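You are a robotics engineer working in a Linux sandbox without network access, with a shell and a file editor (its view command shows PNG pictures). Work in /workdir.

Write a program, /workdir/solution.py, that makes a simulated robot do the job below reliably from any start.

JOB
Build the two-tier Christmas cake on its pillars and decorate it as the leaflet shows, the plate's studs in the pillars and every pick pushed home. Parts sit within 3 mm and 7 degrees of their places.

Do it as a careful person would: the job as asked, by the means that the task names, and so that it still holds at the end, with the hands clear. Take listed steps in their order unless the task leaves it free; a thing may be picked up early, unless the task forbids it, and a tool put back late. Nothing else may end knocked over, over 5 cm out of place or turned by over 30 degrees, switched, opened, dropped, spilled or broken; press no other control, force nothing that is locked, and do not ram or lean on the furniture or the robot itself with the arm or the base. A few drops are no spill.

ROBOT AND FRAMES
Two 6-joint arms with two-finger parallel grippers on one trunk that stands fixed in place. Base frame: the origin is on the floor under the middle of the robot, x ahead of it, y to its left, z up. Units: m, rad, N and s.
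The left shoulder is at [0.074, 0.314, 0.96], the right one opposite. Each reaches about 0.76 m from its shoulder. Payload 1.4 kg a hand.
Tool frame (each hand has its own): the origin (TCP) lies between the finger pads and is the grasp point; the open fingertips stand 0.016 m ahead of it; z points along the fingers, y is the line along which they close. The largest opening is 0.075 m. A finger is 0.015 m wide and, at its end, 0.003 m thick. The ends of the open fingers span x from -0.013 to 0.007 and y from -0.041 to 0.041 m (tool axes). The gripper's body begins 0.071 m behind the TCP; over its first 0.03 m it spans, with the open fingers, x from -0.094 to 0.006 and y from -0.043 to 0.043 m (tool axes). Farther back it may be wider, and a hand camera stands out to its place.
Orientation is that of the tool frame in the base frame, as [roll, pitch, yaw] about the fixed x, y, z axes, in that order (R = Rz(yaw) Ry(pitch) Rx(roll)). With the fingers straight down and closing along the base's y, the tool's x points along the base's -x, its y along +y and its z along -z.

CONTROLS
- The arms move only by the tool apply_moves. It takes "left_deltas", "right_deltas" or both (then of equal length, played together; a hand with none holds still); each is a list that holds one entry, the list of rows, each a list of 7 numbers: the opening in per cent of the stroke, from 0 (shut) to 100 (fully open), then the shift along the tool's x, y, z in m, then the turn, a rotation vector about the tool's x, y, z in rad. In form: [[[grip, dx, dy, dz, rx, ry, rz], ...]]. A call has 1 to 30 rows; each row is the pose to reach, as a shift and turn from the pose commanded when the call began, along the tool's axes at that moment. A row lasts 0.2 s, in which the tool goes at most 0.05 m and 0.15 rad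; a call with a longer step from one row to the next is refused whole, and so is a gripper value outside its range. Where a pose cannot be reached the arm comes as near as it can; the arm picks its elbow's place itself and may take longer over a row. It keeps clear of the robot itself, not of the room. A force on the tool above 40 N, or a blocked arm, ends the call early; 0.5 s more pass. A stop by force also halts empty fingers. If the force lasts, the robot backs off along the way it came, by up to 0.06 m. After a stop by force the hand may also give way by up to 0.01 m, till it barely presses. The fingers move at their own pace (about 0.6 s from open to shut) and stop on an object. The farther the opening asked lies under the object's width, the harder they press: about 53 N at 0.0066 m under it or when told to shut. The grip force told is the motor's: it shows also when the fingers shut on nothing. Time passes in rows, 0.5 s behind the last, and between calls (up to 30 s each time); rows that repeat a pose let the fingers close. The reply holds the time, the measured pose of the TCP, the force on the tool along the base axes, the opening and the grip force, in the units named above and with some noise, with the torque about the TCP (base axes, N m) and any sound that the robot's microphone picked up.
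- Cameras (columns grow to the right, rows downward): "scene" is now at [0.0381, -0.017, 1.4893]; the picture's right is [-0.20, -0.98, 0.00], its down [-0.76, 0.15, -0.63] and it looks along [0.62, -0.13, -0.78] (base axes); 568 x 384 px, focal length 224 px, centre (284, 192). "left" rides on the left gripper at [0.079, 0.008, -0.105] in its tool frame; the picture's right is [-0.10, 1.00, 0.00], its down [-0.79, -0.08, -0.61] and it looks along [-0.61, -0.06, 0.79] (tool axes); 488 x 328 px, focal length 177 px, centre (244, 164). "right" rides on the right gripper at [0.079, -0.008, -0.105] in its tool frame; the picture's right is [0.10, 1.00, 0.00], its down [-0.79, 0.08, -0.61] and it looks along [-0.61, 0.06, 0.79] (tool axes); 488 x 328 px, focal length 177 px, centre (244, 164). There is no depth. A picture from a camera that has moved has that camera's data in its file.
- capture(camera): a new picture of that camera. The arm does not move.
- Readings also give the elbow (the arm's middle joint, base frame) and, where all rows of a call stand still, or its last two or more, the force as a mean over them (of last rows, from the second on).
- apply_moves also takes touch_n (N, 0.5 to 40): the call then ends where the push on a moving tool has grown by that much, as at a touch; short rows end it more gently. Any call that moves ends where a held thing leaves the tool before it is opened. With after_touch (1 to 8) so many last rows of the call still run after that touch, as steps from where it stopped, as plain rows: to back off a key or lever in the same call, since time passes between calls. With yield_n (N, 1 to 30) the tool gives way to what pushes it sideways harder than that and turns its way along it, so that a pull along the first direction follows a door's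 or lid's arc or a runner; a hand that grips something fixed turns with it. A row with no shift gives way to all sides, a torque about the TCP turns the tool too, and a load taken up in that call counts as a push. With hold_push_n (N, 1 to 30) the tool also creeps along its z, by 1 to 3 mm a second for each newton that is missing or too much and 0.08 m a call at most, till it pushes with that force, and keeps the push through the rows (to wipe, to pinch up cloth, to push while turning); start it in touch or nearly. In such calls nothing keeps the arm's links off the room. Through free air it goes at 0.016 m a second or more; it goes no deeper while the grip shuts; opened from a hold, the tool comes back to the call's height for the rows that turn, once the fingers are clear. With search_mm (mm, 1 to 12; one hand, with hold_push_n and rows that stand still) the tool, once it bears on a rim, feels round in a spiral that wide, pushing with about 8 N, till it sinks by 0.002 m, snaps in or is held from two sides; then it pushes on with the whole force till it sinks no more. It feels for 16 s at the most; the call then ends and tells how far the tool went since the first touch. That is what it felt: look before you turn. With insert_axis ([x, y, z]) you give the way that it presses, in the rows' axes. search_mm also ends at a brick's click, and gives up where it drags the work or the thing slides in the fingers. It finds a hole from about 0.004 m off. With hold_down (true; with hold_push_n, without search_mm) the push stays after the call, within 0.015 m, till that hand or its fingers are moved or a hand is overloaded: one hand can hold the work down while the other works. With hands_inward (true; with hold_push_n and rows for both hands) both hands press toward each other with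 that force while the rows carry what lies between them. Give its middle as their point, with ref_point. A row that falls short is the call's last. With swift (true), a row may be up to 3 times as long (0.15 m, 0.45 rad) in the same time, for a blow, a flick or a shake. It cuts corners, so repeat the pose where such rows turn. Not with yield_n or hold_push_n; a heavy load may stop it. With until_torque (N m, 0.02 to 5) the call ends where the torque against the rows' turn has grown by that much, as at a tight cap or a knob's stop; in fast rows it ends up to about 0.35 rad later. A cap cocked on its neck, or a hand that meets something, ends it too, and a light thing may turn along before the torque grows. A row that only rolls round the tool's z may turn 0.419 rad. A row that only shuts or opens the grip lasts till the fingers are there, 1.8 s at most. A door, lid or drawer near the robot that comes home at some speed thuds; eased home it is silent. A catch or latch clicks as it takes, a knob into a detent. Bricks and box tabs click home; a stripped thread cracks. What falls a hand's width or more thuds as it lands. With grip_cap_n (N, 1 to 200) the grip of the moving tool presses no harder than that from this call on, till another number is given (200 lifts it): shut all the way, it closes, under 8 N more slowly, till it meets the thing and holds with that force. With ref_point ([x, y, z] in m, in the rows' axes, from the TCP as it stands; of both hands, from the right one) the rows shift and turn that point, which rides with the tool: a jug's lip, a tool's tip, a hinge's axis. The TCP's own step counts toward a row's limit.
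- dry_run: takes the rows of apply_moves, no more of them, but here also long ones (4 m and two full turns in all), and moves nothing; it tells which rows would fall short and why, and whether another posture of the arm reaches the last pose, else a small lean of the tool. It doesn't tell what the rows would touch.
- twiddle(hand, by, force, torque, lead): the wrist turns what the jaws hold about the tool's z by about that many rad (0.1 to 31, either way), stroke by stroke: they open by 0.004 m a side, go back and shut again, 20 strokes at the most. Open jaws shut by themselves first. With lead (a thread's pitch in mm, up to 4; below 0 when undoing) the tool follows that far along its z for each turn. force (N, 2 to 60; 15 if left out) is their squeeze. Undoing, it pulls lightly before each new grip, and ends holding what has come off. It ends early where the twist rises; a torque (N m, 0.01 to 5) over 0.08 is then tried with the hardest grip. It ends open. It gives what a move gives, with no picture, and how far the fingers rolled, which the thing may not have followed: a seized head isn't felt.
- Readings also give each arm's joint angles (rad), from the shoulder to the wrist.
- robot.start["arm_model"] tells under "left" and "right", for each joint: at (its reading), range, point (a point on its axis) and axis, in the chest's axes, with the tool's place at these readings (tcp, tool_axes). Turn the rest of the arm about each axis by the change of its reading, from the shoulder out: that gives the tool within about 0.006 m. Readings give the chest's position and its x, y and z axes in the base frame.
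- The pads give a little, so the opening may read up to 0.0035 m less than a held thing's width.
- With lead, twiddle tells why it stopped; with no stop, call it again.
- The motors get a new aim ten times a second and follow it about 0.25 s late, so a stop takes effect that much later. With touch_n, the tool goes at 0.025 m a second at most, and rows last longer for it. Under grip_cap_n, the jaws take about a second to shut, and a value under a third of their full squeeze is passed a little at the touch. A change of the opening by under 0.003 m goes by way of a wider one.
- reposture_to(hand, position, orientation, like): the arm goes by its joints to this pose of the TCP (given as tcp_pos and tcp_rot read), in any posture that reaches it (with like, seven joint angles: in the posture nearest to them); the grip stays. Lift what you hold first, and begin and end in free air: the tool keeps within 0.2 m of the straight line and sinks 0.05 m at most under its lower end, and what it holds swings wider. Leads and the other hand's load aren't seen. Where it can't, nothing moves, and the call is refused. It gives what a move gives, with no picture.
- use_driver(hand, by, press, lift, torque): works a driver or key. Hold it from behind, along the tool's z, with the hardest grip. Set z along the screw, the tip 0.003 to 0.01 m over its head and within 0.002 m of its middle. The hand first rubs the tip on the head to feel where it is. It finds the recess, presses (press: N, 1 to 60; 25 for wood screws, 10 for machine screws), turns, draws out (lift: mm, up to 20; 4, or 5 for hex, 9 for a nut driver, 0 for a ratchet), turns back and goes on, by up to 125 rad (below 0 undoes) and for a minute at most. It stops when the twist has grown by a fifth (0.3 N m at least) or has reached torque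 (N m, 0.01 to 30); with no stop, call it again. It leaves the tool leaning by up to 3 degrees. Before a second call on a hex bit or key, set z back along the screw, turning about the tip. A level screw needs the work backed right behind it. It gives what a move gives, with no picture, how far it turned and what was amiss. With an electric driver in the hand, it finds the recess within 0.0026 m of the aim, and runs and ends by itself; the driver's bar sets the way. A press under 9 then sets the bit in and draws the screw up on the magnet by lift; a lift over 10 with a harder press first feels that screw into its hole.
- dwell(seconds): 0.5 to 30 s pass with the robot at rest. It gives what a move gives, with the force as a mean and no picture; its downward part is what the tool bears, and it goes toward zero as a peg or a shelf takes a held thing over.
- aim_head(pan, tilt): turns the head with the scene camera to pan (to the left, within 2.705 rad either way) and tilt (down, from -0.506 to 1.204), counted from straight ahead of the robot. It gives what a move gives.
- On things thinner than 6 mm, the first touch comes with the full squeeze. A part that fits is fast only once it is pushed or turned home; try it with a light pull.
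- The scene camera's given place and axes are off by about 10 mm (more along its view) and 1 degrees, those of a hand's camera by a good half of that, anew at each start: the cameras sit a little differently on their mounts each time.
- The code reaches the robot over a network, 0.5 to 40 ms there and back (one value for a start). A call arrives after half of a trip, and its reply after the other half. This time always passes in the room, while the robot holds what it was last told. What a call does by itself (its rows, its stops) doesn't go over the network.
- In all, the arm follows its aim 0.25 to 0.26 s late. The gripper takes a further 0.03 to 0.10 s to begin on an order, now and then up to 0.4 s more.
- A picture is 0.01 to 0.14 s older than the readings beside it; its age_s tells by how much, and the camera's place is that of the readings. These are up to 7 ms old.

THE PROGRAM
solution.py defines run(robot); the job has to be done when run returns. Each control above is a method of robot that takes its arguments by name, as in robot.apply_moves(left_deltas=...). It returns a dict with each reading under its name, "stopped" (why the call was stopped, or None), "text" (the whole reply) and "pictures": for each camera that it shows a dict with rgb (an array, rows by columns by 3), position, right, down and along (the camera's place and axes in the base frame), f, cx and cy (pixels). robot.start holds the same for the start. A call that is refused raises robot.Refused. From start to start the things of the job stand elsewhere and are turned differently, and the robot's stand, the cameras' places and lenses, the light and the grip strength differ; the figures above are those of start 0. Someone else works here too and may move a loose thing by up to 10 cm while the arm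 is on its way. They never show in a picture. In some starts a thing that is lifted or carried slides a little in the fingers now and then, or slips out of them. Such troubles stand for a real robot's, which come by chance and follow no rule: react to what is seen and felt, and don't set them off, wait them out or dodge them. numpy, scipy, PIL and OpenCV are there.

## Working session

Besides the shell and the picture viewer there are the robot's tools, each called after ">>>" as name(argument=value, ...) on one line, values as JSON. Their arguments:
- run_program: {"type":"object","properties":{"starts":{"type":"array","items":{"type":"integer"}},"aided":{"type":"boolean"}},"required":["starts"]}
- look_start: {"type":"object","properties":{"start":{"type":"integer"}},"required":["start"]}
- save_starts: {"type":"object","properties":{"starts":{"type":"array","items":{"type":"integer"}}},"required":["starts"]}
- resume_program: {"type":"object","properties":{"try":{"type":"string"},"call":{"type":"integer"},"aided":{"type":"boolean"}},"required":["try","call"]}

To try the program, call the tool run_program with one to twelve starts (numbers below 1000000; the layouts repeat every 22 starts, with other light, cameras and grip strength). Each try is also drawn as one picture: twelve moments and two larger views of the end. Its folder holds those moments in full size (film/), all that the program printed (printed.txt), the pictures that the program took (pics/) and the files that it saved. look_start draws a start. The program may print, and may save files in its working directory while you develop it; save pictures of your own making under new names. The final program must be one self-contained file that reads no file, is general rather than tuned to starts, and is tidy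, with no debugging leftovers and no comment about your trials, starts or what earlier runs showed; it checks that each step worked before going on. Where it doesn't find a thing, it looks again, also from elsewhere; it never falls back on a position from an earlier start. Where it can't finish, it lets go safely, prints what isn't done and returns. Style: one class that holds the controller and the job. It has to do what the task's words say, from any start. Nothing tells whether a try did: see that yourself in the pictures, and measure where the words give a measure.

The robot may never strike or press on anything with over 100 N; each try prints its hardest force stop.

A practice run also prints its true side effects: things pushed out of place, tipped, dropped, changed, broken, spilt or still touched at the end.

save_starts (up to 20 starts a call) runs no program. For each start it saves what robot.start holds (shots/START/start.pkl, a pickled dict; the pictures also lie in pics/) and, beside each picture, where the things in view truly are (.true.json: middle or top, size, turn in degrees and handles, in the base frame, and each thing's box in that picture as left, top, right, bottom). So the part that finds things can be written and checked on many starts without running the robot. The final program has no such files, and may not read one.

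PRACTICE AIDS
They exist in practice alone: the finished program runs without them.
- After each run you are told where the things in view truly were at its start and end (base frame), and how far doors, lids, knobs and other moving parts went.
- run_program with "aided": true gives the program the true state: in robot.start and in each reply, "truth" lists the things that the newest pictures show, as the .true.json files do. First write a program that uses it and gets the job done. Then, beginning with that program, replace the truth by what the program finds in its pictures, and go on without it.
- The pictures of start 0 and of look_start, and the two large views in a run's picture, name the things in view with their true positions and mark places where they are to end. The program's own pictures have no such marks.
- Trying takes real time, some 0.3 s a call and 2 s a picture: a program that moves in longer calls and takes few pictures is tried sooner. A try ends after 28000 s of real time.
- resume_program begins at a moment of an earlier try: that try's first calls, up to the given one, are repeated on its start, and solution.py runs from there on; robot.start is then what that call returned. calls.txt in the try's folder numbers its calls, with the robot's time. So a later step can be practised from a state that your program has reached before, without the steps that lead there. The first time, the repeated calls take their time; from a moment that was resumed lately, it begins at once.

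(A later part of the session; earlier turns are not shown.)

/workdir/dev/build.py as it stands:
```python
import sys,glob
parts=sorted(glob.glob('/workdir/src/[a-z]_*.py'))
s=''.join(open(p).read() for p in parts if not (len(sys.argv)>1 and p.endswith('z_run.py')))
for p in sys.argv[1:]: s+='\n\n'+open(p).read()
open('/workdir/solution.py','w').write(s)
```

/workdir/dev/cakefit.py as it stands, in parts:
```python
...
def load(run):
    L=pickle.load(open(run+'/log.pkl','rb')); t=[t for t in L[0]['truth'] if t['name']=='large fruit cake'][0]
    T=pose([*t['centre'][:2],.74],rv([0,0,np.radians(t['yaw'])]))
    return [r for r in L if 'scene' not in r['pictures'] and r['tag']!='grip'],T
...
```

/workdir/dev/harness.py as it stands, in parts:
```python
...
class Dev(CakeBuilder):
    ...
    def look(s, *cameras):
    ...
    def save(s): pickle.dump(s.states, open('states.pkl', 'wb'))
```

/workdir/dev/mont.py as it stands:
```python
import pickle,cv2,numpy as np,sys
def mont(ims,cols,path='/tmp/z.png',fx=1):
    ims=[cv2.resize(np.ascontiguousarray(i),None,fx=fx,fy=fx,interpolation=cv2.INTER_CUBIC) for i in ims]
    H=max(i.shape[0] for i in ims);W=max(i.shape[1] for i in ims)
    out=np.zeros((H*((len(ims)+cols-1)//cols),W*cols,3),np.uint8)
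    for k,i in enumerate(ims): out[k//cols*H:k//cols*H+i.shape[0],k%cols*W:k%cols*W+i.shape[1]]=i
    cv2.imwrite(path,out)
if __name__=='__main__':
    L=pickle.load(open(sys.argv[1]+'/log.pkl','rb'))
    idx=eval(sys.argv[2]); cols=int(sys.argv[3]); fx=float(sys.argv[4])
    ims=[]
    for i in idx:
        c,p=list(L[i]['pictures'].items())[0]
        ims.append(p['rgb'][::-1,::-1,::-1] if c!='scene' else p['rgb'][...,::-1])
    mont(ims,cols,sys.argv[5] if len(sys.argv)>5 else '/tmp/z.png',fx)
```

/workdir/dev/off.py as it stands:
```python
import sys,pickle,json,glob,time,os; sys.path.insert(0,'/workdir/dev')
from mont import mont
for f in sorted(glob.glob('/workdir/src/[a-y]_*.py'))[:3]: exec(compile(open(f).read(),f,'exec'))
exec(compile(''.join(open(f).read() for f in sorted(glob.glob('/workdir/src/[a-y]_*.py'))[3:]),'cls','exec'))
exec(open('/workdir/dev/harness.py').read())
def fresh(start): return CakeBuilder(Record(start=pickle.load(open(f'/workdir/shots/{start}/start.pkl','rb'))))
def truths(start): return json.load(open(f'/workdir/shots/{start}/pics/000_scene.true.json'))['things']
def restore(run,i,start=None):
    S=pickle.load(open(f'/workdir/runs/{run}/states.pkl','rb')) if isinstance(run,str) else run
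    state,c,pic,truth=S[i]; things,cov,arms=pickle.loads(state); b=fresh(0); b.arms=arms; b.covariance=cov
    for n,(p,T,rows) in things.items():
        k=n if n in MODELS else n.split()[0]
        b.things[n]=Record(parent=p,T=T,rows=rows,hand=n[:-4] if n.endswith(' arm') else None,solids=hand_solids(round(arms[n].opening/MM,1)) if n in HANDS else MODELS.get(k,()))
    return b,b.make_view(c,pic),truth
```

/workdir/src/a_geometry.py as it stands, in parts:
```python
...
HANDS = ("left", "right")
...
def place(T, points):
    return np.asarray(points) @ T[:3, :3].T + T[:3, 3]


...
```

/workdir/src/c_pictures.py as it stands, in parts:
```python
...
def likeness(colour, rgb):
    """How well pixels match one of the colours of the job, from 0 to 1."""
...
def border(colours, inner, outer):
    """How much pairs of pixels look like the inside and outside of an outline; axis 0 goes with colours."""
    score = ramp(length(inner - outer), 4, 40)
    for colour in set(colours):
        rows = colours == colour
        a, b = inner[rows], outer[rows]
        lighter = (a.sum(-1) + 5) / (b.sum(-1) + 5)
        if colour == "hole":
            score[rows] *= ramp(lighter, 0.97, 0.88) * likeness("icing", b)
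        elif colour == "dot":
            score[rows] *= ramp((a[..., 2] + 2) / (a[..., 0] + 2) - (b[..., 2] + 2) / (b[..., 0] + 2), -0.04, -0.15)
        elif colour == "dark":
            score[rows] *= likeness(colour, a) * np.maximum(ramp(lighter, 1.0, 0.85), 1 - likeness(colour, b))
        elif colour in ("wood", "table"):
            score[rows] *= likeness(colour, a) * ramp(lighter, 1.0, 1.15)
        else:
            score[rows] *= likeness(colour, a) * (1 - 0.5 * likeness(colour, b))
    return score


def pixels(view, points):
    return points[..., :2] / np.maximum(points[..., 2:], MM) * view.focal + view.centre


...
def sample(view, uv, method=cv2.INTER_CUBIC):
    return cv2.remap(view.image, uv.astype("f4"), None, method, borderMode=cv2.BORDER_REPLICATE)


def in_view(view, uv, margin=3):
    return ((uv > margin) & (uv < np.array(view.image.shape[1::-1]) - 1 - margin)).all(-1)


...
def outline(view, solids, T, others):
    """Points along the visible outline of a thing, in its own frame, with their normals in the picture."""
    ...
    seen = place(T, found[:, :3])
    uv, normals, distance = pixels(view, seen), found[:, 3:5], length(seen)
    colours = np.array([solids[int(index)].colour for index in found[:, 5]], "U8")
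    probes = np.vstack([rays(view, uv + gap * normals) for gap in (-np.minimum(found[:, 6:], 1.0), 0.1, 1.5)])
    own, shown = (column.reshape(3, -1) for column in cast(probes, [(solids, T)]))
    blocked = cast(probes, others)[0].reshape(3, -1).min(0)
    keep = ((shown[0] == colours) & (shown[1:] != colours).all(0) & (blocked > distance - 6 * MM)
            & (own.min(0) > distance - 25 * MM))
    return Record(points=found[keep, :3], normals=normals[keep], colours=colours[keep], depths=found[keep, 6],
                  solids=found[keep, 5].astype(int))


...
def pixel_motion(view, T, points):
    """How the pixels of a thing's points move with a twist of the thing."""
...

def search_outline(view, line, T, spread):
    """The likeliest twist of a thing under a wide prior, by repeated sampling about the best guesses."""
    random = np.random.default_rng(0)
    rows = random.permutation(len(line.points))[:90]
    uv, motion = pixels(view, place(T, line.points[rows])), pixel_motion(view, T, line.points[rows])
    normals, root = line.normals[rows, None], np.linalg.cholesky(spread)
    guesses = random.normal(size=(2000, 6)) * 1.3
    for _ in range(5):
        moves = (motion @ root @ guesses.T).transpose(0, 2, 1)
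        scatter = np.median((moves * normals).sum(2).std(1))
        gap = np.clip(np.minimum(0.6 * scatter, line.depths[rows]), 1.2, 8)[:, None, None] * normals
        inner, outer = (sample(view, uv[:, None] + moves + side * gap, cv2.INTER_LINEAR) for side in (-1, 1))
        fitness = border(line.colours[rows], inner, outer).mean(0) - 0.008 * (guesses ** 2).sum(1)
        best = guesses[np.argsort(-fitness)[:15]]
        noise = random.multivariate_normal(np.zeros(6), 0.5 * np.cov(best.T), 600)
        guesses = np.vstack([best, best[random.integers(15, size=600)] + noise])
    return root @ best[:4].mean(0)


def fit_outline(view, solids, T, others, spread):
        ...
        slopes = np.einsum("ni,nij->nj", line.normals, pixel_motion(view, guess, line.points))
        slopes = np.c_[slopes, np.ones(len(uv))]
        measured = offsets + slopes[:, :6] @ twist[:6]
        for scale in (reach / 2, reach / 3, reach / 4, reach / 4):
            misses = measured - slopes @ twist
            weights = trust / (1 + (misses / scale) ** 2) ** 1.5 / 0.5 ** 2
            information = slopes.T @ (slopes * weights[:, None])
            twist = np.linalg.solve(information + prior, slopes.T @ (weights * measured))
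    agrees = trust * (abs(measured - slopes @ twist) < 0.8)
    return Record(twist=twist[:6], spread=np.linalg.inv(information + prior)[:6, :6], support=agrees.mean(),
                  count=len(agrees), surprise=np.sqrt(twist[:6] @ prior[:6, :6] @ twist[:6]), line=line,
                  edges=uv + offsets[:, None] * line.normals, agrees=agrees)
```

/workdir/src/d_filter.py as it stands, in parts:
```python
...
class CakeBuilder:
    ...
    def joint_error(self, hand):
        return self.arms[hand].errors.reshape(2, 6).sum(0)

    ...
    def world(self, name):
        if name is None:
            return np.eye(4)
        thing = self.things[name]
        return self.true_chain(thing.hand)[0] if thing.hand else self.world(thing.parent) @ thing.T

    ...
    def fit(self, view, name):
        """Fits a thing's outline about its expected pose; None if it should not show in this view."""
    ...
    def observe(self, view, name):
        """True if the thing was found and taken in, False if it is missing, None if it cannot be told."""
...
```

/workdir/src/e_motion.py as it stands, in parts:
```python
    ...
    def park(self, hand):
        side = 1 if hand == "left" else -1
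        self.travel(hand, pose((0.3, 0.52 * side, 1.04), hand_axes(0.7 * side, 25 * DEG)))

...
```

```bash
cd /workdir && cat >> dev/off.py <<'E'
def relook(S,i,names=None):
    b,v,t=restore(S,i); s=''; cam=v.camera[:-7]
    for n in names or [h for h in HANDS if h==cam]+[n for n,x in b.things.items() if x.solids and n not in HANDS]:
        f=b.fit(v,n)
        if f is None: continue
        ok=b.observe(v,n); s+=' %s:%d/%.2f/%.1f%s'%(n.replace(' ',''),f.count,f.support,f.surprise,'' if ok else '!')
    return b,v,'#%d %s'%(i,cam)+s
E
python3 - <<'E'
exec(open('/workdir/dev/off.py').read())
S=pickle.load(open('runs/017_start5/states.pkl','rb'))
for i in list(range(0,19)):
    b,v,s=relook(S,i); print(s, '|',b.joint_error(v.camera[:-7])*1e3, b.world('small cake')[:3,3]*1e3, b.arms[v.camera[:-7]].opening)
E
```

```text
#0 right right:131/0.98/2.1 smallcake:87/0.87/0.7 | [-6.8 -0.4 0.6 -7.4 -3.3 15.9] [627.1 -299.9 740.0] 0.0502
#1 right right:89/0.96/0.5 smallcake:141/0.84/1.8 | [-6.7 -2.2 7.4 -16.8 -3.8 15.5] [627.2 -299.9 740.0] 0.0502
#2 right right:84/0.92/0.4 smallcake:172/0.68/1.2 | [-6.6 -1.8 6.8 -17.1 -3.0 16.1] [620.6 -297.2 740.5] 0.0502
#3 right right:77/1.00/0.3 smallcake:177/0.60/1.5 | [-6.6 -1.7 6.9 -17.3 -2.9 15.9] [597.3 -290.2 739.4] 0.0502
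#4 right right:88/1.00/0.4 smallcake:187/0.51/2.5 | [-6.5 -1.7 6.9 -17.9 -2.8 15.4] [572.0 -281.0 739.3] 0.0502
#5 right right:88/1.00/0.2 plate:12/1.00/1.4 smallcake:199/0.46/2.1 | [-6.7 -0.9 0.2 -19.1 -5.6 6.2] [545.4 -270.6 743.6] 0.0502
#6 right right:83/1.00/0.2 plate:38/0.92/2.0 smallcake:217/0.54/1.7 | [-5.1 -2.8 1.3 -23.2 1.5 11.1] [512.7 -257.9 745.9] 0.0502
#7 right right:81/1.00/0.3 cake:48/0.86/1.5 plate:147/0.90/1.7 smallcake:197/0.46/1.9 | [-4.1 -3.2 0.2 -22.6 5.6 6.4] [466.9 -243.1 742.8] 0.0502
#8 right right:131/0.98/0.8 cake:90/0.88/2.7 plate:130/0.92/1.0 smallcake:115/0.90/2.3 | [-0.7 -5.2 7.9 -21.5 -4.4 2.4] [458.7 -240.6 740.1] 0.0502
#9 right right:123/0.80/1.1 cake:86/0.76/1.8 plate:217/0.96/2.3 smallcake:183/0.88/0.8 | [-6.1 -7.8 9.9 -26.3 -5.8 0.7] [458.8 -240.6 740.1] 0.0023
#10 left left:90/0.93/1.7 cake:88/0.62/1.3 plate:67/0.10/1.1! smallcake:167/0.87/8.9! | [-6.9 1.0 -2.1 3.9 -0.9 55.7] [458.8 -240.6 740.1] 0.0023
#11 left left:90/0.35/0.6! cake:93/0.80/4.3 plate:50/0.59/2.0 smallcake:131/0.94/3.3 | [-1.4 -0.5 11.2 -8.8 -6.3 44.9] [460.4 -244.6 744.2] 0.0023
#12 right right:124/0.46/0.5 cake:62/0.87/1.0 plate:199/0.87/1.2 smallcake:148/0.08/1.8! | [-6.9 -7.1 11.3 -27.9 -6.9 0.1] [460.3 -244.7 744.2] 0.0023
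#13 left left:86/0.32/0.5! cake:81/0.75/1.4 plate:60/0.53/1.0 smallcake:134/0.94/0.6 | [-1.1 1.4 11.0 -14.7 -3.7 43.7] [460.4 -245.0 744.3] 0.0023
#14 right right:124/0.44/0.4 cake:67/0.85/1.7 plate:202/0.88/1.1 smallcake:136/0.07/1.0! | [-7.0 -7.5 10.6 -26.3 -5.3 -0.8] [460.4 -245.2 744.3] 0.0023
#15 left left:85/0.54/0.7 cake:75/0.78/1.6 plate:66/0.44/1.3 smallcake:128/0.92/0.8 | [-2.3 1.4 9.5 -10.8 -3.8 41.4] [461.1 -245.9 744.5] 0.0023
#16 right right:94/0.54/0.4 cake:78/0.83/1.9 plate:204/0.87/2.0 smallcake:136/0.04/1.6! | [-8.8 -8.4 10.3 -25.4 -2.1 -2.1] [461.1 -246.1 744.4] 0.0023
#17 left left:60/0.46/0.4 cake:71/0.67/1.2 plate:79/0.46/1.2 smallcake:121/0.72/1.2 | [-3.7 2.5 9.1 -11.7 -2.5 39.9] [463.4 -246.4 744.6] 0.0019
#18 right right:75/0.68/0.8 cake:87/0.91/2.4 plate:201/0.89/1.4 smallcake:132/0.08/1.0! | [-9.2 -8.5 10.5 -23.3 0.3 -3.5] [463.5 -246.5 744.6] 0.0023
```

```bash
cd /workdir && cat > /tmp/t3.py <<'E'
def run(robot):
    b = Dev(robot); b.verbose = False
    for h in HANDS: b.park(h)
    robot.aim_head(pan=0.0, tilt=0.9)
    b.look('scene', 'left', 'right')
    b.save()
E
python3 dev/build.py dev/harness.py /tmp/t3.py
python3 - <<'E'
p='/workdir/src/c_pictures.py'; s=open(p).read()
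s=s.replace('''        elif colour in ("wood", "table"):''','''        elif colour == "pin":
            score[rows] *= likeness("white", a) * (1 - likeness("white", b))
        elif colour in ("wood", "table"):''')
s=s.replace('''def search_outline(''','''def rate_moves(view, line, uv, step):
    """How well an outline fits the picture at each of its places uv (points by places), tried step pixels apart."""
    gap = np.clip(np.minimum(step, line.depths), 1.2, 8)[:, None, None] * line.normals[:, None]
    inner, outer = (sample(view, uv + side * gap, cv2.INTER_LINEAR) for side in (-1, 1))
    return (border(line.colours, inner, outer) * in_view(view, uv)).mean(0)


def thinned(line, count):
    rows = np.random.default_rng(0).permutation(len(line.points))[:count]
    return Record(**{key: column[rows] for key, column in vars(line).items()})


def scan(view, pieces, level, reach):
    """The best rating and shift of pieces (solids, pose before the camera) moved up to reach along the axes level."""
    lines = [outline(view, solids, T, []) for solids, T in pieces]
    for line, (_, T) in zip(lines, pieces):
        line.points = place(T, line.points)
    line = Record(**{key: np.concatenate([vars(line)[key] for line in lines]) for key in vars(lines[0])})
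    if len(line.points) < 8:
        return 0.0, np.zeros(2)
    line = thinned(line, 80)
    step = np.clip(np.median(line.depths) / 2, 1.5, 5)
    count = int(reach * view.focal / line.points[:, 2].mean() / step) + 1
    marks = np.linspace(-reach, reach, 2 * min(count, 25) + 1)
    shifts = np.array(list(product(marks, marks)))
    ratings = rate_moves(view, line, pixels(view, line.points[:, None] + shifts @ level.T), step)
    return ratings.max(), shifts[ratings.argmax()]


def search_outline(''')
a=s.index("    rows = random.permutation(len(line.points))[:90]"); b=s.index("        best = guesses[np.argsort")
s=s[:a]+'''    line, root = thinned(line, 90), np.linalg.cholesky(spread)
    uv, motion = pixels(view, place(T, line.points)), pixel_motion(view, T, line.points)
    guesses = random.normal(size=(2000, 6)) * 1.3
    for _ in range(5):
        moves = (motion @ root @ guesses.T).transpose(0, 2, 1)
        scatter = np.median((moves * line.normals[:, None]).sum(2).std(1))
        fitness = rate_moves(view, line, uv[:, None] + moves, 0.6 * scatter) - 0.008 * (guesses ** 2).sum(1)
'''+s[b:]
s=s.replace('''    return Record(points=found[keep, :3], normals=normals[keep], colours=colours[keep], depths=found[keep, 6],
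                  solids=found[keep, 5].astype(int))''','''    return Record(points=found[keep, :3], normals=normals[keep], colours=colours[keep], depths=found[keep, 6])''')
s=s.replace('''    agrees = trust * (abs(measured - slopes @ twist) < 0.8)
''','''    agrees = (trust * (abs(measured - slopes @ twist) < 0.8))[line.colours != "pin"]
    if len(agrees) < 8:
        return None
''')
s=s.replace(''', line=line,
                  edges=uv + offsets[:, None] * line.normals, agrees=agrees)''',')')
open(p,'w').write(s)
E
```

```text
(no output)
```

>>> run_program(starts=[0,1,2,3,4,6,8,13,14,17,19], aided=true)

```text
start 0: the program ran to its end; ended at 11 s after 6 calls; force stops 0; side effects: none; picture: runs/020_start0/film.png
truly, at the start (base frame, m): large fruit cake middle [0.57, 0.027, 0.783], turned -101.0 degrees; cake pillar middle [0.521, 0.359, 0.817], turned -79.0 degrees; holly pick middle [0.377, 0.327, 0.773], turned -79.0 degrees; cake pillar middle [0.532, 0.3, 0.817], turned -79.0 degrees; holly pick middle [0.387, 0.27, 0.773], turned -39.0 degrees; cake pillar middle [0.543, 0.241, 0.817], turned -79.0 degrees; holly pick middle [0.396, 0.212, 0.773], turned 1.0 degrees; sugar fir tree middle [0.446, 0.315, 0.792], turned -79.0 degrees; separator plate middle [0.474, -0.34, 0.763], turned -71.0 degrees; small fruit cake middle [0.585, -0.183, 0.77], turned -85.0 degrees; snowflake topper middle [0.459, 0.246, 0.789], turned -79.0 degrees; pillar block middle [0.463, 0.288, 0.758], turned -79.0 degrees
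truly, at the end (base frame, m): large fruit cake middle [0.57, 0.027, 0.783], turned -101.0 degrees; cake pillar middle [0.521, 0.359, 0.817], turned -79.0 degrees; holly pick middle [0.377, 0.327, 0.773], turned -79.0 degrees; cake pillar middle [0.532, 0.3, 0.817], turned -79.0 degrees; holly pick middle [0.387, 0.27, 0.773], turned -39.0 degrees; cake pillar middle [0.543, 0.241, 0.817], turned -79.0 degrees; holly pick middle [0.396, 0.212, 0.773], turned 1.0 degrees; sugar fir tree middle [0.446, 0.315, 0.792], turned -79.0 degrees; separator plate middle [0.474, -0.34, 0.763], turned -71.0 degrees; small fruit cake middle [0.585, -0.183, 0.77], turned -85.0 degrees; snowflake topper middle [0.459, 0.246, 0.789], turned -79.0 degrees; pillar block middle [0.463, 0.288, 0.758], turned -79.0 degrees

start 1: the program ran to its end; ended at 10 s after 6 calls; force stops 0; side effects: none; picture: runs/020_start1/film.png
truly, at the start (base frame, m): large fruit cake middle [0.556, -0.041, 0.783], turned -65.0 degrees; cake pillar middle [0.571, 0.332, 0.817], turned -77.0 degrees; holly pick middle [0.429, 0.293, 0.773], turned -77.0 degrees; cake pillar middle [0.585, 0.273, 0.817], turned -77.0 degrees; holly pick middle [0.442, 0.236, 0.773], turned -37.0 degrees; cake pillar middle [0.598, 0.215, 0.817], turned -77.0 degrees; holly pick middle [0.454, 0.178, 0.773], turned 3.0 degrees; sugar fir tree middle [0.498, 0.284, 0.792], turned -77.0 degrees; separator plate middle [0.472, -0.405, 0.763], turned -70.0 degrees; small fruit cake middle [0.633, -0.276, 0.77], turned -95.0 degrees; snowflake topper middle [0.514, 0.216, 0.789], turned -77.0 degrees; pillar block middle [0.517, 0.257, 0.758], turned -77.0 degrees
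truly, at the end (base frame, m): large fruit cake middle [0.556, -0.041, 0.783], turned -65.0 degrees; cake pillar middle [0.571, 0.332, 0.817], turned -77.0 degrees; holly pick middle [0.429, 0.293, 0.773], turned -77.0 degrees; cake pillar middle [0.585, 0.273, 0.817], turned -77.0 degrees; holly pick middle [0.442, 0.236, 0.773], turned -37.0 degrees; cake pillar middle [0.598, 0.215, 0.817], turned -77.0 degrees; holly pick middle [0.454, 0.178, 0.773], turned 3.0 degrees; sugar fir tree middle [0.498, 0.284, 0.792], turned -77.0 degrees; separator plate middle [0.472, -0.405, 0.763], turned -70.0 degrees; small fruit cake middle [0.633, -0.276, 0.77], turned -95.0 degrees; snowflake topper middle [0.514, 0.216, 0.789], turned -77.0 degrees; pillar block middle [0.517, 0.257, 0.758], turned -77.0 degrees

start 2: the program ran to its end; ended at 9 s after 6 calls; force stops 0; side effects: none; picture: runs/020_start2/film.png
truly, at the start (base frame, m): large fruit cake middle [0.598, -0.034, 0.783], turned -73.0 degrees; cake pillar middle [0.634, 0.291, 0.817], turned -111.0 degrees; holly pick middle [0.495, 0.34, 0.773], turned -111.0 degrees; cake pillar middle [0.612, 0.235, 0.817], turned -111.0 degrees; holly pick middle [0.473, 0.286, 0.773], turned -71.0 degrees; cake pillar middle [0.59, 0.179, 0.817], turned -111.0 degrees; holly pick middle [0.45, 0.232, 0.773], turned -31.0 degrees; sugar fir tree middle [0.546, 0.293, 0.792], turned -111.0 degrees; separator plate middle [0.466, -0.339, 0.763], turned -94.0 degrees; small fruit cake middle [0.717, -0.264, 0.77], turned -73.0 degrees; snowflake topper middle [0.521, 0.228, 0.789], turned -111.0 degrees; pillar block middle [0.547, 0.261, 0.758], turned -111.0 degrees
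truly, at the end (base frame, m): large fruit cake middle [0.598, -0.034, 0.783], turned -73.0 degrees; cake pillar middle [0.634, 0.291, 0.817], turned -111.0 degrees; holly pick middle [0.495, 0.34, 0.773], turned -111.0 degrees; cake pillar middle [0.612, 0.235, 0.817], turned -111.0 degrees; holly pick middle [0.473, 0.286, 0.773], turned -71.0 degrees; cake pillar middle [0.59, 0.179, 0.817], turned -111.0 degrees; holly pick middle [0.45, 0.232, 0.773], turned -31.0 degrees; sugar fir tree middle [0.546, 0.293, 0.792], turned -111.0 degrees; separator plate middle [0.466, -0.339, 0.763], turned -94.0 degrees; small fruit cake middle [0.717, -0.264, 0.77], turned -73.0 degrees; snowflake topper middle [0.521, 0.228, 0.789], turned -111.0 degrees

start 3: the program ran to its end; ended at 8 s after 6 calls; force stops 0; side effects: none; picture: runs/020_start3/film.png
truly, at the start (base frame, m): large fruit cake middle [0.551, -0.042, 0.783], turned -107.0 degrees; cake pillar middle [0.598, 0.283, 0.817], turned -109.0 degrees; holly pick middle [0.458, 0.327, 0.773], turned -109.0 degrees; cake pillar middle [0.578, 0.226, 0.817], turned -109.0 degrees; holly pick middle [0.438, 0.272, 0.773], turned -69.0 degrees; cake pillar middle [0.559, 0.17, 0.817], turned -109.0 degrees; holly pick middle [0.417, 0.217, 0.773], turned -29.0 degrees; sugar fir tree middle [0.511, 0.282, 0.792], turned -109.0 degrees; separator plate middle [0.488, -0.303, 0.763], turned -106.0 degrees; small fruit cake middle [0.671, -0.292, 0.77], turned -128.0 degrees; snowflake topper middle [0.488, 0.215, 0.789], turned -109.0 degrees; pillar block middle [0.512, 0.249, 0.758], turned -109.0 degrees
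truly, at the end (base frame, m): large fruit cake middle [0.551, -0.042, 0.783], turned -107.0 degrees; cake pillar middle [0.598, 0.283, 0.817], turned -109.0 degrees; holly pick middle [0.458, 0.327, 0.773], turned -109.0 degrees; cake pillar middle [0.578, 0.226, 0.817], turned -109.0 degrees; holly pick middle [0.438, 0.272, 0.773], turned -69.0 degrees; cake pillar middle [0.559, 0.17, 0.817], turned -109.0 degrees; holly pick middle [0.417, 0.217, 0.773], turned -29.0 degrees; sugar fir tree middle [0.511, 0.282, 0.792], turned -109.0 degrees; separator plate middle [0.488, -0.303, 0.763], turned -106.0 degrees; small fruit cake middle [0.671, -0.292, 0.77], turned -128.0 degrees; snowflake topper middle [0.488, 0.215, 0.789], turned -109.0 degrees; pillar block middle [0.512, 0.249, 0.758], turned -109.0 degrees

start 4: the program ran to its end; ended at 10 s after 6 calls; force stops 0; side effects: none; picture: runs/020_start4/film.png
truly, at the start (base frame, m): large fruit cake middle [0.539, -0.044, 0.783], turned -70.0 degrees; cake pillar middle [0.604, 0.307, 0.817], turned -87.0 degrees; holly pick middle [0.458, 0.295, 0.773], turned -87.0 degrees; cake pillar middle [0.607, 0.247, 0.817], turned -87.0 degrees; holly pick middle [0.46, 0.237, 0.773], turned -47.0 degrees; cake pillar middle [0.61, 0.187, 0.817], turned -87.0 degrees; holly pick middle [0.461, 0.178, 0.773], turned -7.0 degrees; sugar fir tree middle [0.524, 0.273, 0.792], turned -87.0 degrees; separator plate middle [0.541, -0.447, 0.763], turned -102.0 degrees; small fruit cake middle [0.679, -0.271, 0.77], turned -102.0 degrees; snowflake topper middle [0.527, 0.203, 0.789], turned -87.0 degrees; pillar block middle [0.537, 0.243, 0.758], turned -87.0 degrees
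truly, at the end (base frame, m): large fruit cake middle [0.539, -0.044, 0.783], turned -70.0 degrees; cake pillar middle [0.604, 0.307, 0.817], turned -87.0 degrees; holly pick middle [0.458, 0.295, 0.773], turned -87.0 degrees; cake pillar middle [0.607, 0.247, 0.817], turned -87.0 degrees; holly pick middle [0.46, 0.237, 0.773], turned -47.0 degrees; cake pillar middle [0.61, 0.187, 0.817], turned -87.0 degrees; holly pick middle [0.461, 0.178, 0.773], turned -7.0 degrees; sugar fir tree middle [0.524, 0.273, 0.792], turned -87.0 degrees; separator plate middle [0.541, -0.447, 0.763], turned -102.0 degrees; small fruit cake middle [0.679, -0.271, 0.77], turned -102.0 degrees; snowflake topper middle [0.527, 0.203, 0.789], turned -87.0 degrees; pillar block middle [0.537, 0.243, 0.758], turned -87.0 degrees

start 6: the program ran to its end; ended at 8 s after 6 calls; force stops 0; side effects: none; picture: runs/020_start6/film.png
truly, at the start (base frame, m): large fruit cake middle [0.617, -0.05, 0.783], turned -87.0 degrees; cake pillar middle [0.627, 0.241, 0.817], turned -99.0 degrees; holly pick middle [0.481, 0.259, 0.773], turned -99.0 degrees; cake pillar middle [0.617, 0.182, 0.817], turned -99.0 degrees; holly pick middle [0.471, 0.202, 0.773], turned -59.0 degrees; cake pillar middle [0.608, 0.123, 0.817], turned -99.0 degrees; holly pick middle [0.46, 0.144, 0.773], turned -19.0 degrees; sugar fir tree middle [0.541, 0.224, 0.792], turned -99.0 degrees; separator plate middle [0.483, -0.381, 0.763], turned -127.0 degrees; small fruit cake middle [0.66, -0.263, 0.77], turned -72.0 degrees; snowflake topper middle [0.53, 0.155, 0.789], turned -99.0 degrees
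truly, at the end (base frame, m): large fruit cake middle [0.617, -0.05, 0.783], turned -87.0 degrees; cake pillar middle [0.627, 0.241, 0.817], turned -99.0 degrees; holly pick middle [0.481, 0.259, 0.773], turned -99.0 degrees; cake pillar middle [0.617, 0.182, 0.817], turned -99.0 degrees; holly pick middle [0.471, 0.202, 0.773], turned -59.0 degrees; cake pillar middle [0.608, 0.123, 0.817], turned -99.0 degrees; holly pick middle [0.46, 0.144, 0.773], turned -19.0 degrees; sugar fir tree middle [0.541, 0.224, 0.792], turned -99.0 degrees; separator plate middle [0.483, -0.381, 0.763], turned -127.0 degrees; small fruit cake middle [0.66, -0.263, 0.77], turned -72.0 degrees; snowflake topper middle [0.53, 0.155, 0.789], turned -99.0 degrees

start 8: the program ran to its end; ended at 8 s after 6 calls; force stops 0; side effects: none; picture: runs/020_start8/film.png
truly, at the start (base frame, m): large fruit cake middle [0.568, -0.075, 0.783], turned -85.0 degrees; cake pillar middle [0.634, 0.303, 0.817], turned -97.0 degrees; holly pick middle [0.488, 0.317, 0.773], turned -97.0 degrees; cake pillar middle [0.627, 0.243, 0.817], turned -97.0 degrees; holly pick middle [0.48, 0.259, 0.773], turned -57.0 degrees; cake pillar middle [0.619, 0.184, 0.817], turned -97.0 degrees; holly pick middle [0.471, 0.201, 0.773], turned -17.0 degrees; sugar fir tree middle [0.549, 0.284, 0.792], turned -97.0 degrees; separator plate middle [0.47, -0.36, 0.763], turned -107.0 degrees; small fruit cake middle [0.632, -0.303, 0.77], turned -74.0 degrees; snowflake topper middle [0.54, 0.214, 0.789], turned -97.0 degrees
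truly, at the end (base frame, m): large fruit cake middle [0.568, -0.075, 0.783], turned -85.0 degrees; cake pillar middle [0.634, 0.303, 0.817], turned -97.0 degrees; holly pick middle [0.488, 0.317, 0.773], turned -97.0 degrees; cake pillar middle [0.627, 0.243, 0.817], turned -97.0 degrees; holly pick middle [0.48, 0.259, 0.773], turned -57.0 degrees; cake pillar middle [0.619, 0.184, 0.817], turned -97.0 degrees; holly pick middle [0.471, 0.201, 0.773], turned -17.0 degrees; sugar fir tree middle [0.549, 0.284, 0.792], turned -97.0 degrees; separator plate middle [0.47, -0.36, 0.763], turned -107.0 degrees; small fruit cake middle [0.632, -0.303, 0.77], turned -74.0 degrees; snowflake topper middle [0.54, 0.214, 0.789], turned -97.0 degrees

start 13: the program ran to its end; ended at 8 s after 6 calls; force stops 0; side effects: none; picture: runs/020_start13/film.png
truly, at the start (base frame, m): large fruit cake middle [0.627, 0.015, 0.783], turned -112.0 degrees; holly pick middle [0.431, 0.344, 0.773], turned -90.0 degrees; cake pillar middle [0.578, 0.288, 0.817], turned -90.0 degrees; holly pick middle [0.431, 0.286, 0.773], turned -50.0 degrees; cake pillar middle [0.578, 0.228, 0.817], turned -90.0 degrees; holly pick middle [0.429, 0.227, 0.773], turned -10.0 degrees; sugar fir tree middle [0.496, 0.319, 0.792], turned -90.0 degrees; separator plate middle [0.476, -0.385, 0.763], turned -55.0 degrees; small fruit cake middle [0.661, -0.222, 0.77], turned -98.0 degrees; snowflake topper middle [0.496, 0.249, 0.789], turned -90.0 degrees; pillar block middle [0.508, 0.289, 0.758], turned -90.0 degrees
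truly, at the end (base frame, m): large fruit cake middle [0.627, 0.015, 0.783], turned -112.0 degrees; cake pillar middle [0.578, 0.348, 0.817], turned -90.0 degrees; holly pick middle [0.431, 0.344, 0.773], turned -90.0 degrees; cake pillar middle [0.578, 0.288, 0.817], turned -90.0 degrees; holly pick middle [0.431, 0.286, 0.773], turned -50.0 degrees; cake pillar middle [0.578, 0.228, 0.817], turned -90.0 degrees; holly pick middle [0.429, 0.227, 0.773], turned -10.0 degrees; sugar fir tree middle [0.496, 0.319, 0.792], turned -90.0 degrees; separator plate middle [0.476, -0.385, 0.763], turned -55.0 degrees; small fruit cake middle [0.661, -0.222, 0.77], turned -98.0 degrees; snowflake topper middle [0.496, 0.249, 0.789], turned -90.0 degrees; pillar block middle [0.508, 0.289, 0.758], turned -90.0 degrees

start 14: the program ran to its end; ended at 11 s after 6 calls; force stops 0; side effects: none; picture: runs/020_start14/film.png
truly, at the start (base frame, m): large fruit cake middle [0.541, -0.016, 0.783], turned -95.0 degrees; cake pillar middle [0.629, 0.292, 0.817], turned -116.0 degrees; holly pick middle [0.495, 0.352, 0.773], turned -116.0 degrees; cake pillar middle [0.603, 0.238, 0.817], turned -116.0 degrees; holly pick middle [0.469, 0.3, 0.773], turned -76.0 degrees; cake pillar middle [0.577, 0.185, 0.817], turned -116.0 degrees; holly pick middle [0.442, 0.248, 0.773], turned -36.0 degrees; sugar fir tree middle [0.543, 0.301, 0.792], turned -116.0 degrees; separator plate middle [0.526, -0.436, 0.763], turned -103.0 degrees; small fruit cake middle [0.476, -0.247, 0.77], turned -121.0 degrees; snowflake topper middle [0.512, 0.238, 0.789], turned -116.0 degrees; pillar block middle [0.54, 0.269, 0.758], turned -116.0 degrees
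truly, at the end (base frame, m): large fruit cake middle [0.541, -0.016, 0.783], turned -95.0 degrees; cake pillar middle [0.629, 0.292, 0.817], turned -116.0 degrees; holly pick middle [0.495, 0.352, 0.773], turned -116.0 degrees; cake pillar middle [0.603, 0.238, 0.817], turned -116.0 degrees; holly pick middle [0.469, 0.3, 0.773], turned -76.0 degrees; cake pillar middle [0.577, 0.185, 0.817], turned -116.0 degrees; holly pick middle [0.442, 0.248, 0.773], turned -36.0 degrees; sugar fir tree middle [0.543, 0.301, 0.792], turned -116.0 degrees; separator plate middle [0.526, -0.436, 0.763], turned -103.0 degrees; small fruit cake middle [0.476, -0.247, 0.77], turned -121.0 degrees; snowflake topper middle [0.512, 0.238, 0.789], turned -116.0 degrees; pillar block middle [0.54, 0.269, 0.758], turned -116.0 degrees

start 17: the program ran to its end; ended at 8 s after 6 calls; force stops 0; side effects: none; picture: runs/020_start17/film.png
truly, at the start (base frame, m): large fruit cake middle [0.596, -0.071, 0.783], turned -83.0 degrees; cake pillar middle [0.622, 0.253, 0.817], turned -92.0 degrees; holly pick middle [0.474, 0.254, 0.773], turned -92.0 degrees; cake pillar middle [0.619, 0.193, 0.817], turned -92.0 degrees; holly pick middle [0.471, 0.196, 0.773], turned -52.0 degrees; cake pillar middle [0.617, 0.133, 0.817], turned -92.0 degrees; holly pick middle [0.467, 0.137, 0.773], turned -12.0 degrees; sugar fir tree middle [0.538, 0.226, 0.792], turned -92.0 degrees; separator plate middle [0.542, -0.444, 0.763], turned -88.0 degrees; small fruit cake middle [0.647, -0.292, 0.77], turned -81.0 degrees; snowflake topper middle [0.536, 0.156, 0.789], turned -92.0 degrees
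truly, at the end (base frame, m): large fruit cake middle [0.596, -0.071, 0.783], turned -83.0 degrees; cake pillar middle [0.622, 0.253, 0.817], turned -92.0 degrees; holly pick middle [0.474, 0.254, 0.773], turned -92.0 degrees; cake pillar middle [0.619, 0.193, 0.817], turned -92.0 degrees; holly pick middle [0.471, 0.196, 0.773], turned -52.0 degrees; cake pillar middle [0.617, 0.133, 0.817], turned -92.0 degrees; holly pick middle [0.467, 0.137, 0.773], turned -12.0 degrees; sugar fir tree middle [0.538, 0.226, 0.792], turned -92.0 degrees; separator plate middle [0.542, -0.444, 0.763], turned -88.0 degrees; small fruit cake middle [0.647, -0.292, 0.77], turned -81.0 degrees; snowflake topper middle [0.536, 0.156, 0.789], turned -92.0 degrees

start 19: the program ran to its end; ended at 8 s after 6 calls; force stops 0; side effects: none; picture: runs/020_start19/film.png
truly, at the start (base frame, m): large fruit cake middle [0.555, -0.025, 0.783], turned -102.0 degrees; cake pillar middle [0.612, 0.297, 0.817], turned -103.0 degrees; holly pick middle [0.468, 0.324, 0.773], turned -103.0 degrees; cake pillar middle [0.599, 0.238, 0.817], turned -103.0 degrees; holly pick middle [0.455, 0.268, 0.773], turned -63.0 degrees; cake pillar middle [0.586, 0.18, 0.817], turned -103.0 degrees; holly pick middle [0.44, 0.21, 0.773], turned -23.0 degrees; sugar fir tree middle [0.526, 0.286, 0.792], turned -103.0 degrees; separator plate middle [0.521, -0.29, 0.763], turned -108.0 degrees; small fruit cake middle [0.698, -0.244, 0.77], turned -60.0 degrees; snowflake topper middle [0.511, 0.217, 0.789], turned -103.0 degrees
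truly, at the end (base frame, m): large fruit cake middle [0.555, -0.025, 0.783], turned -102.0 degrees; cake pillar middle [0.612, 0.297, 0.817], turned -103.0 degrees; holly pick middle [0.468, 0.324, 0.773], turned -103.0 degrees; cake pillar middle [0.599, 0.238, 0.817], turned -103.0 degrees; holly pick middle [0.455, 0.268, 0.773], turned -63.0 degrees; cake pillar middle [0.586, 0.18, 0.817], turned -103.0 degrees; holly pick middle [0.44, 0.21, 0.773], turned -23.0 degrees; sugar fir tree middle [0.526, 0.286, 0.792], turned -103.0 degrees; separator plate middle [0.521, -0.29, 0.763], turned -108.0 degrees; small fruit cake middle [0.698, -0.244, 0.77], turned -60.0 degrees; snowflake topper middle [0.511, 0.217, 0.789], turned -103.0 degrees; pillar block middle [0.531, 0.254, 0.758], turned -103.0 degrees
```

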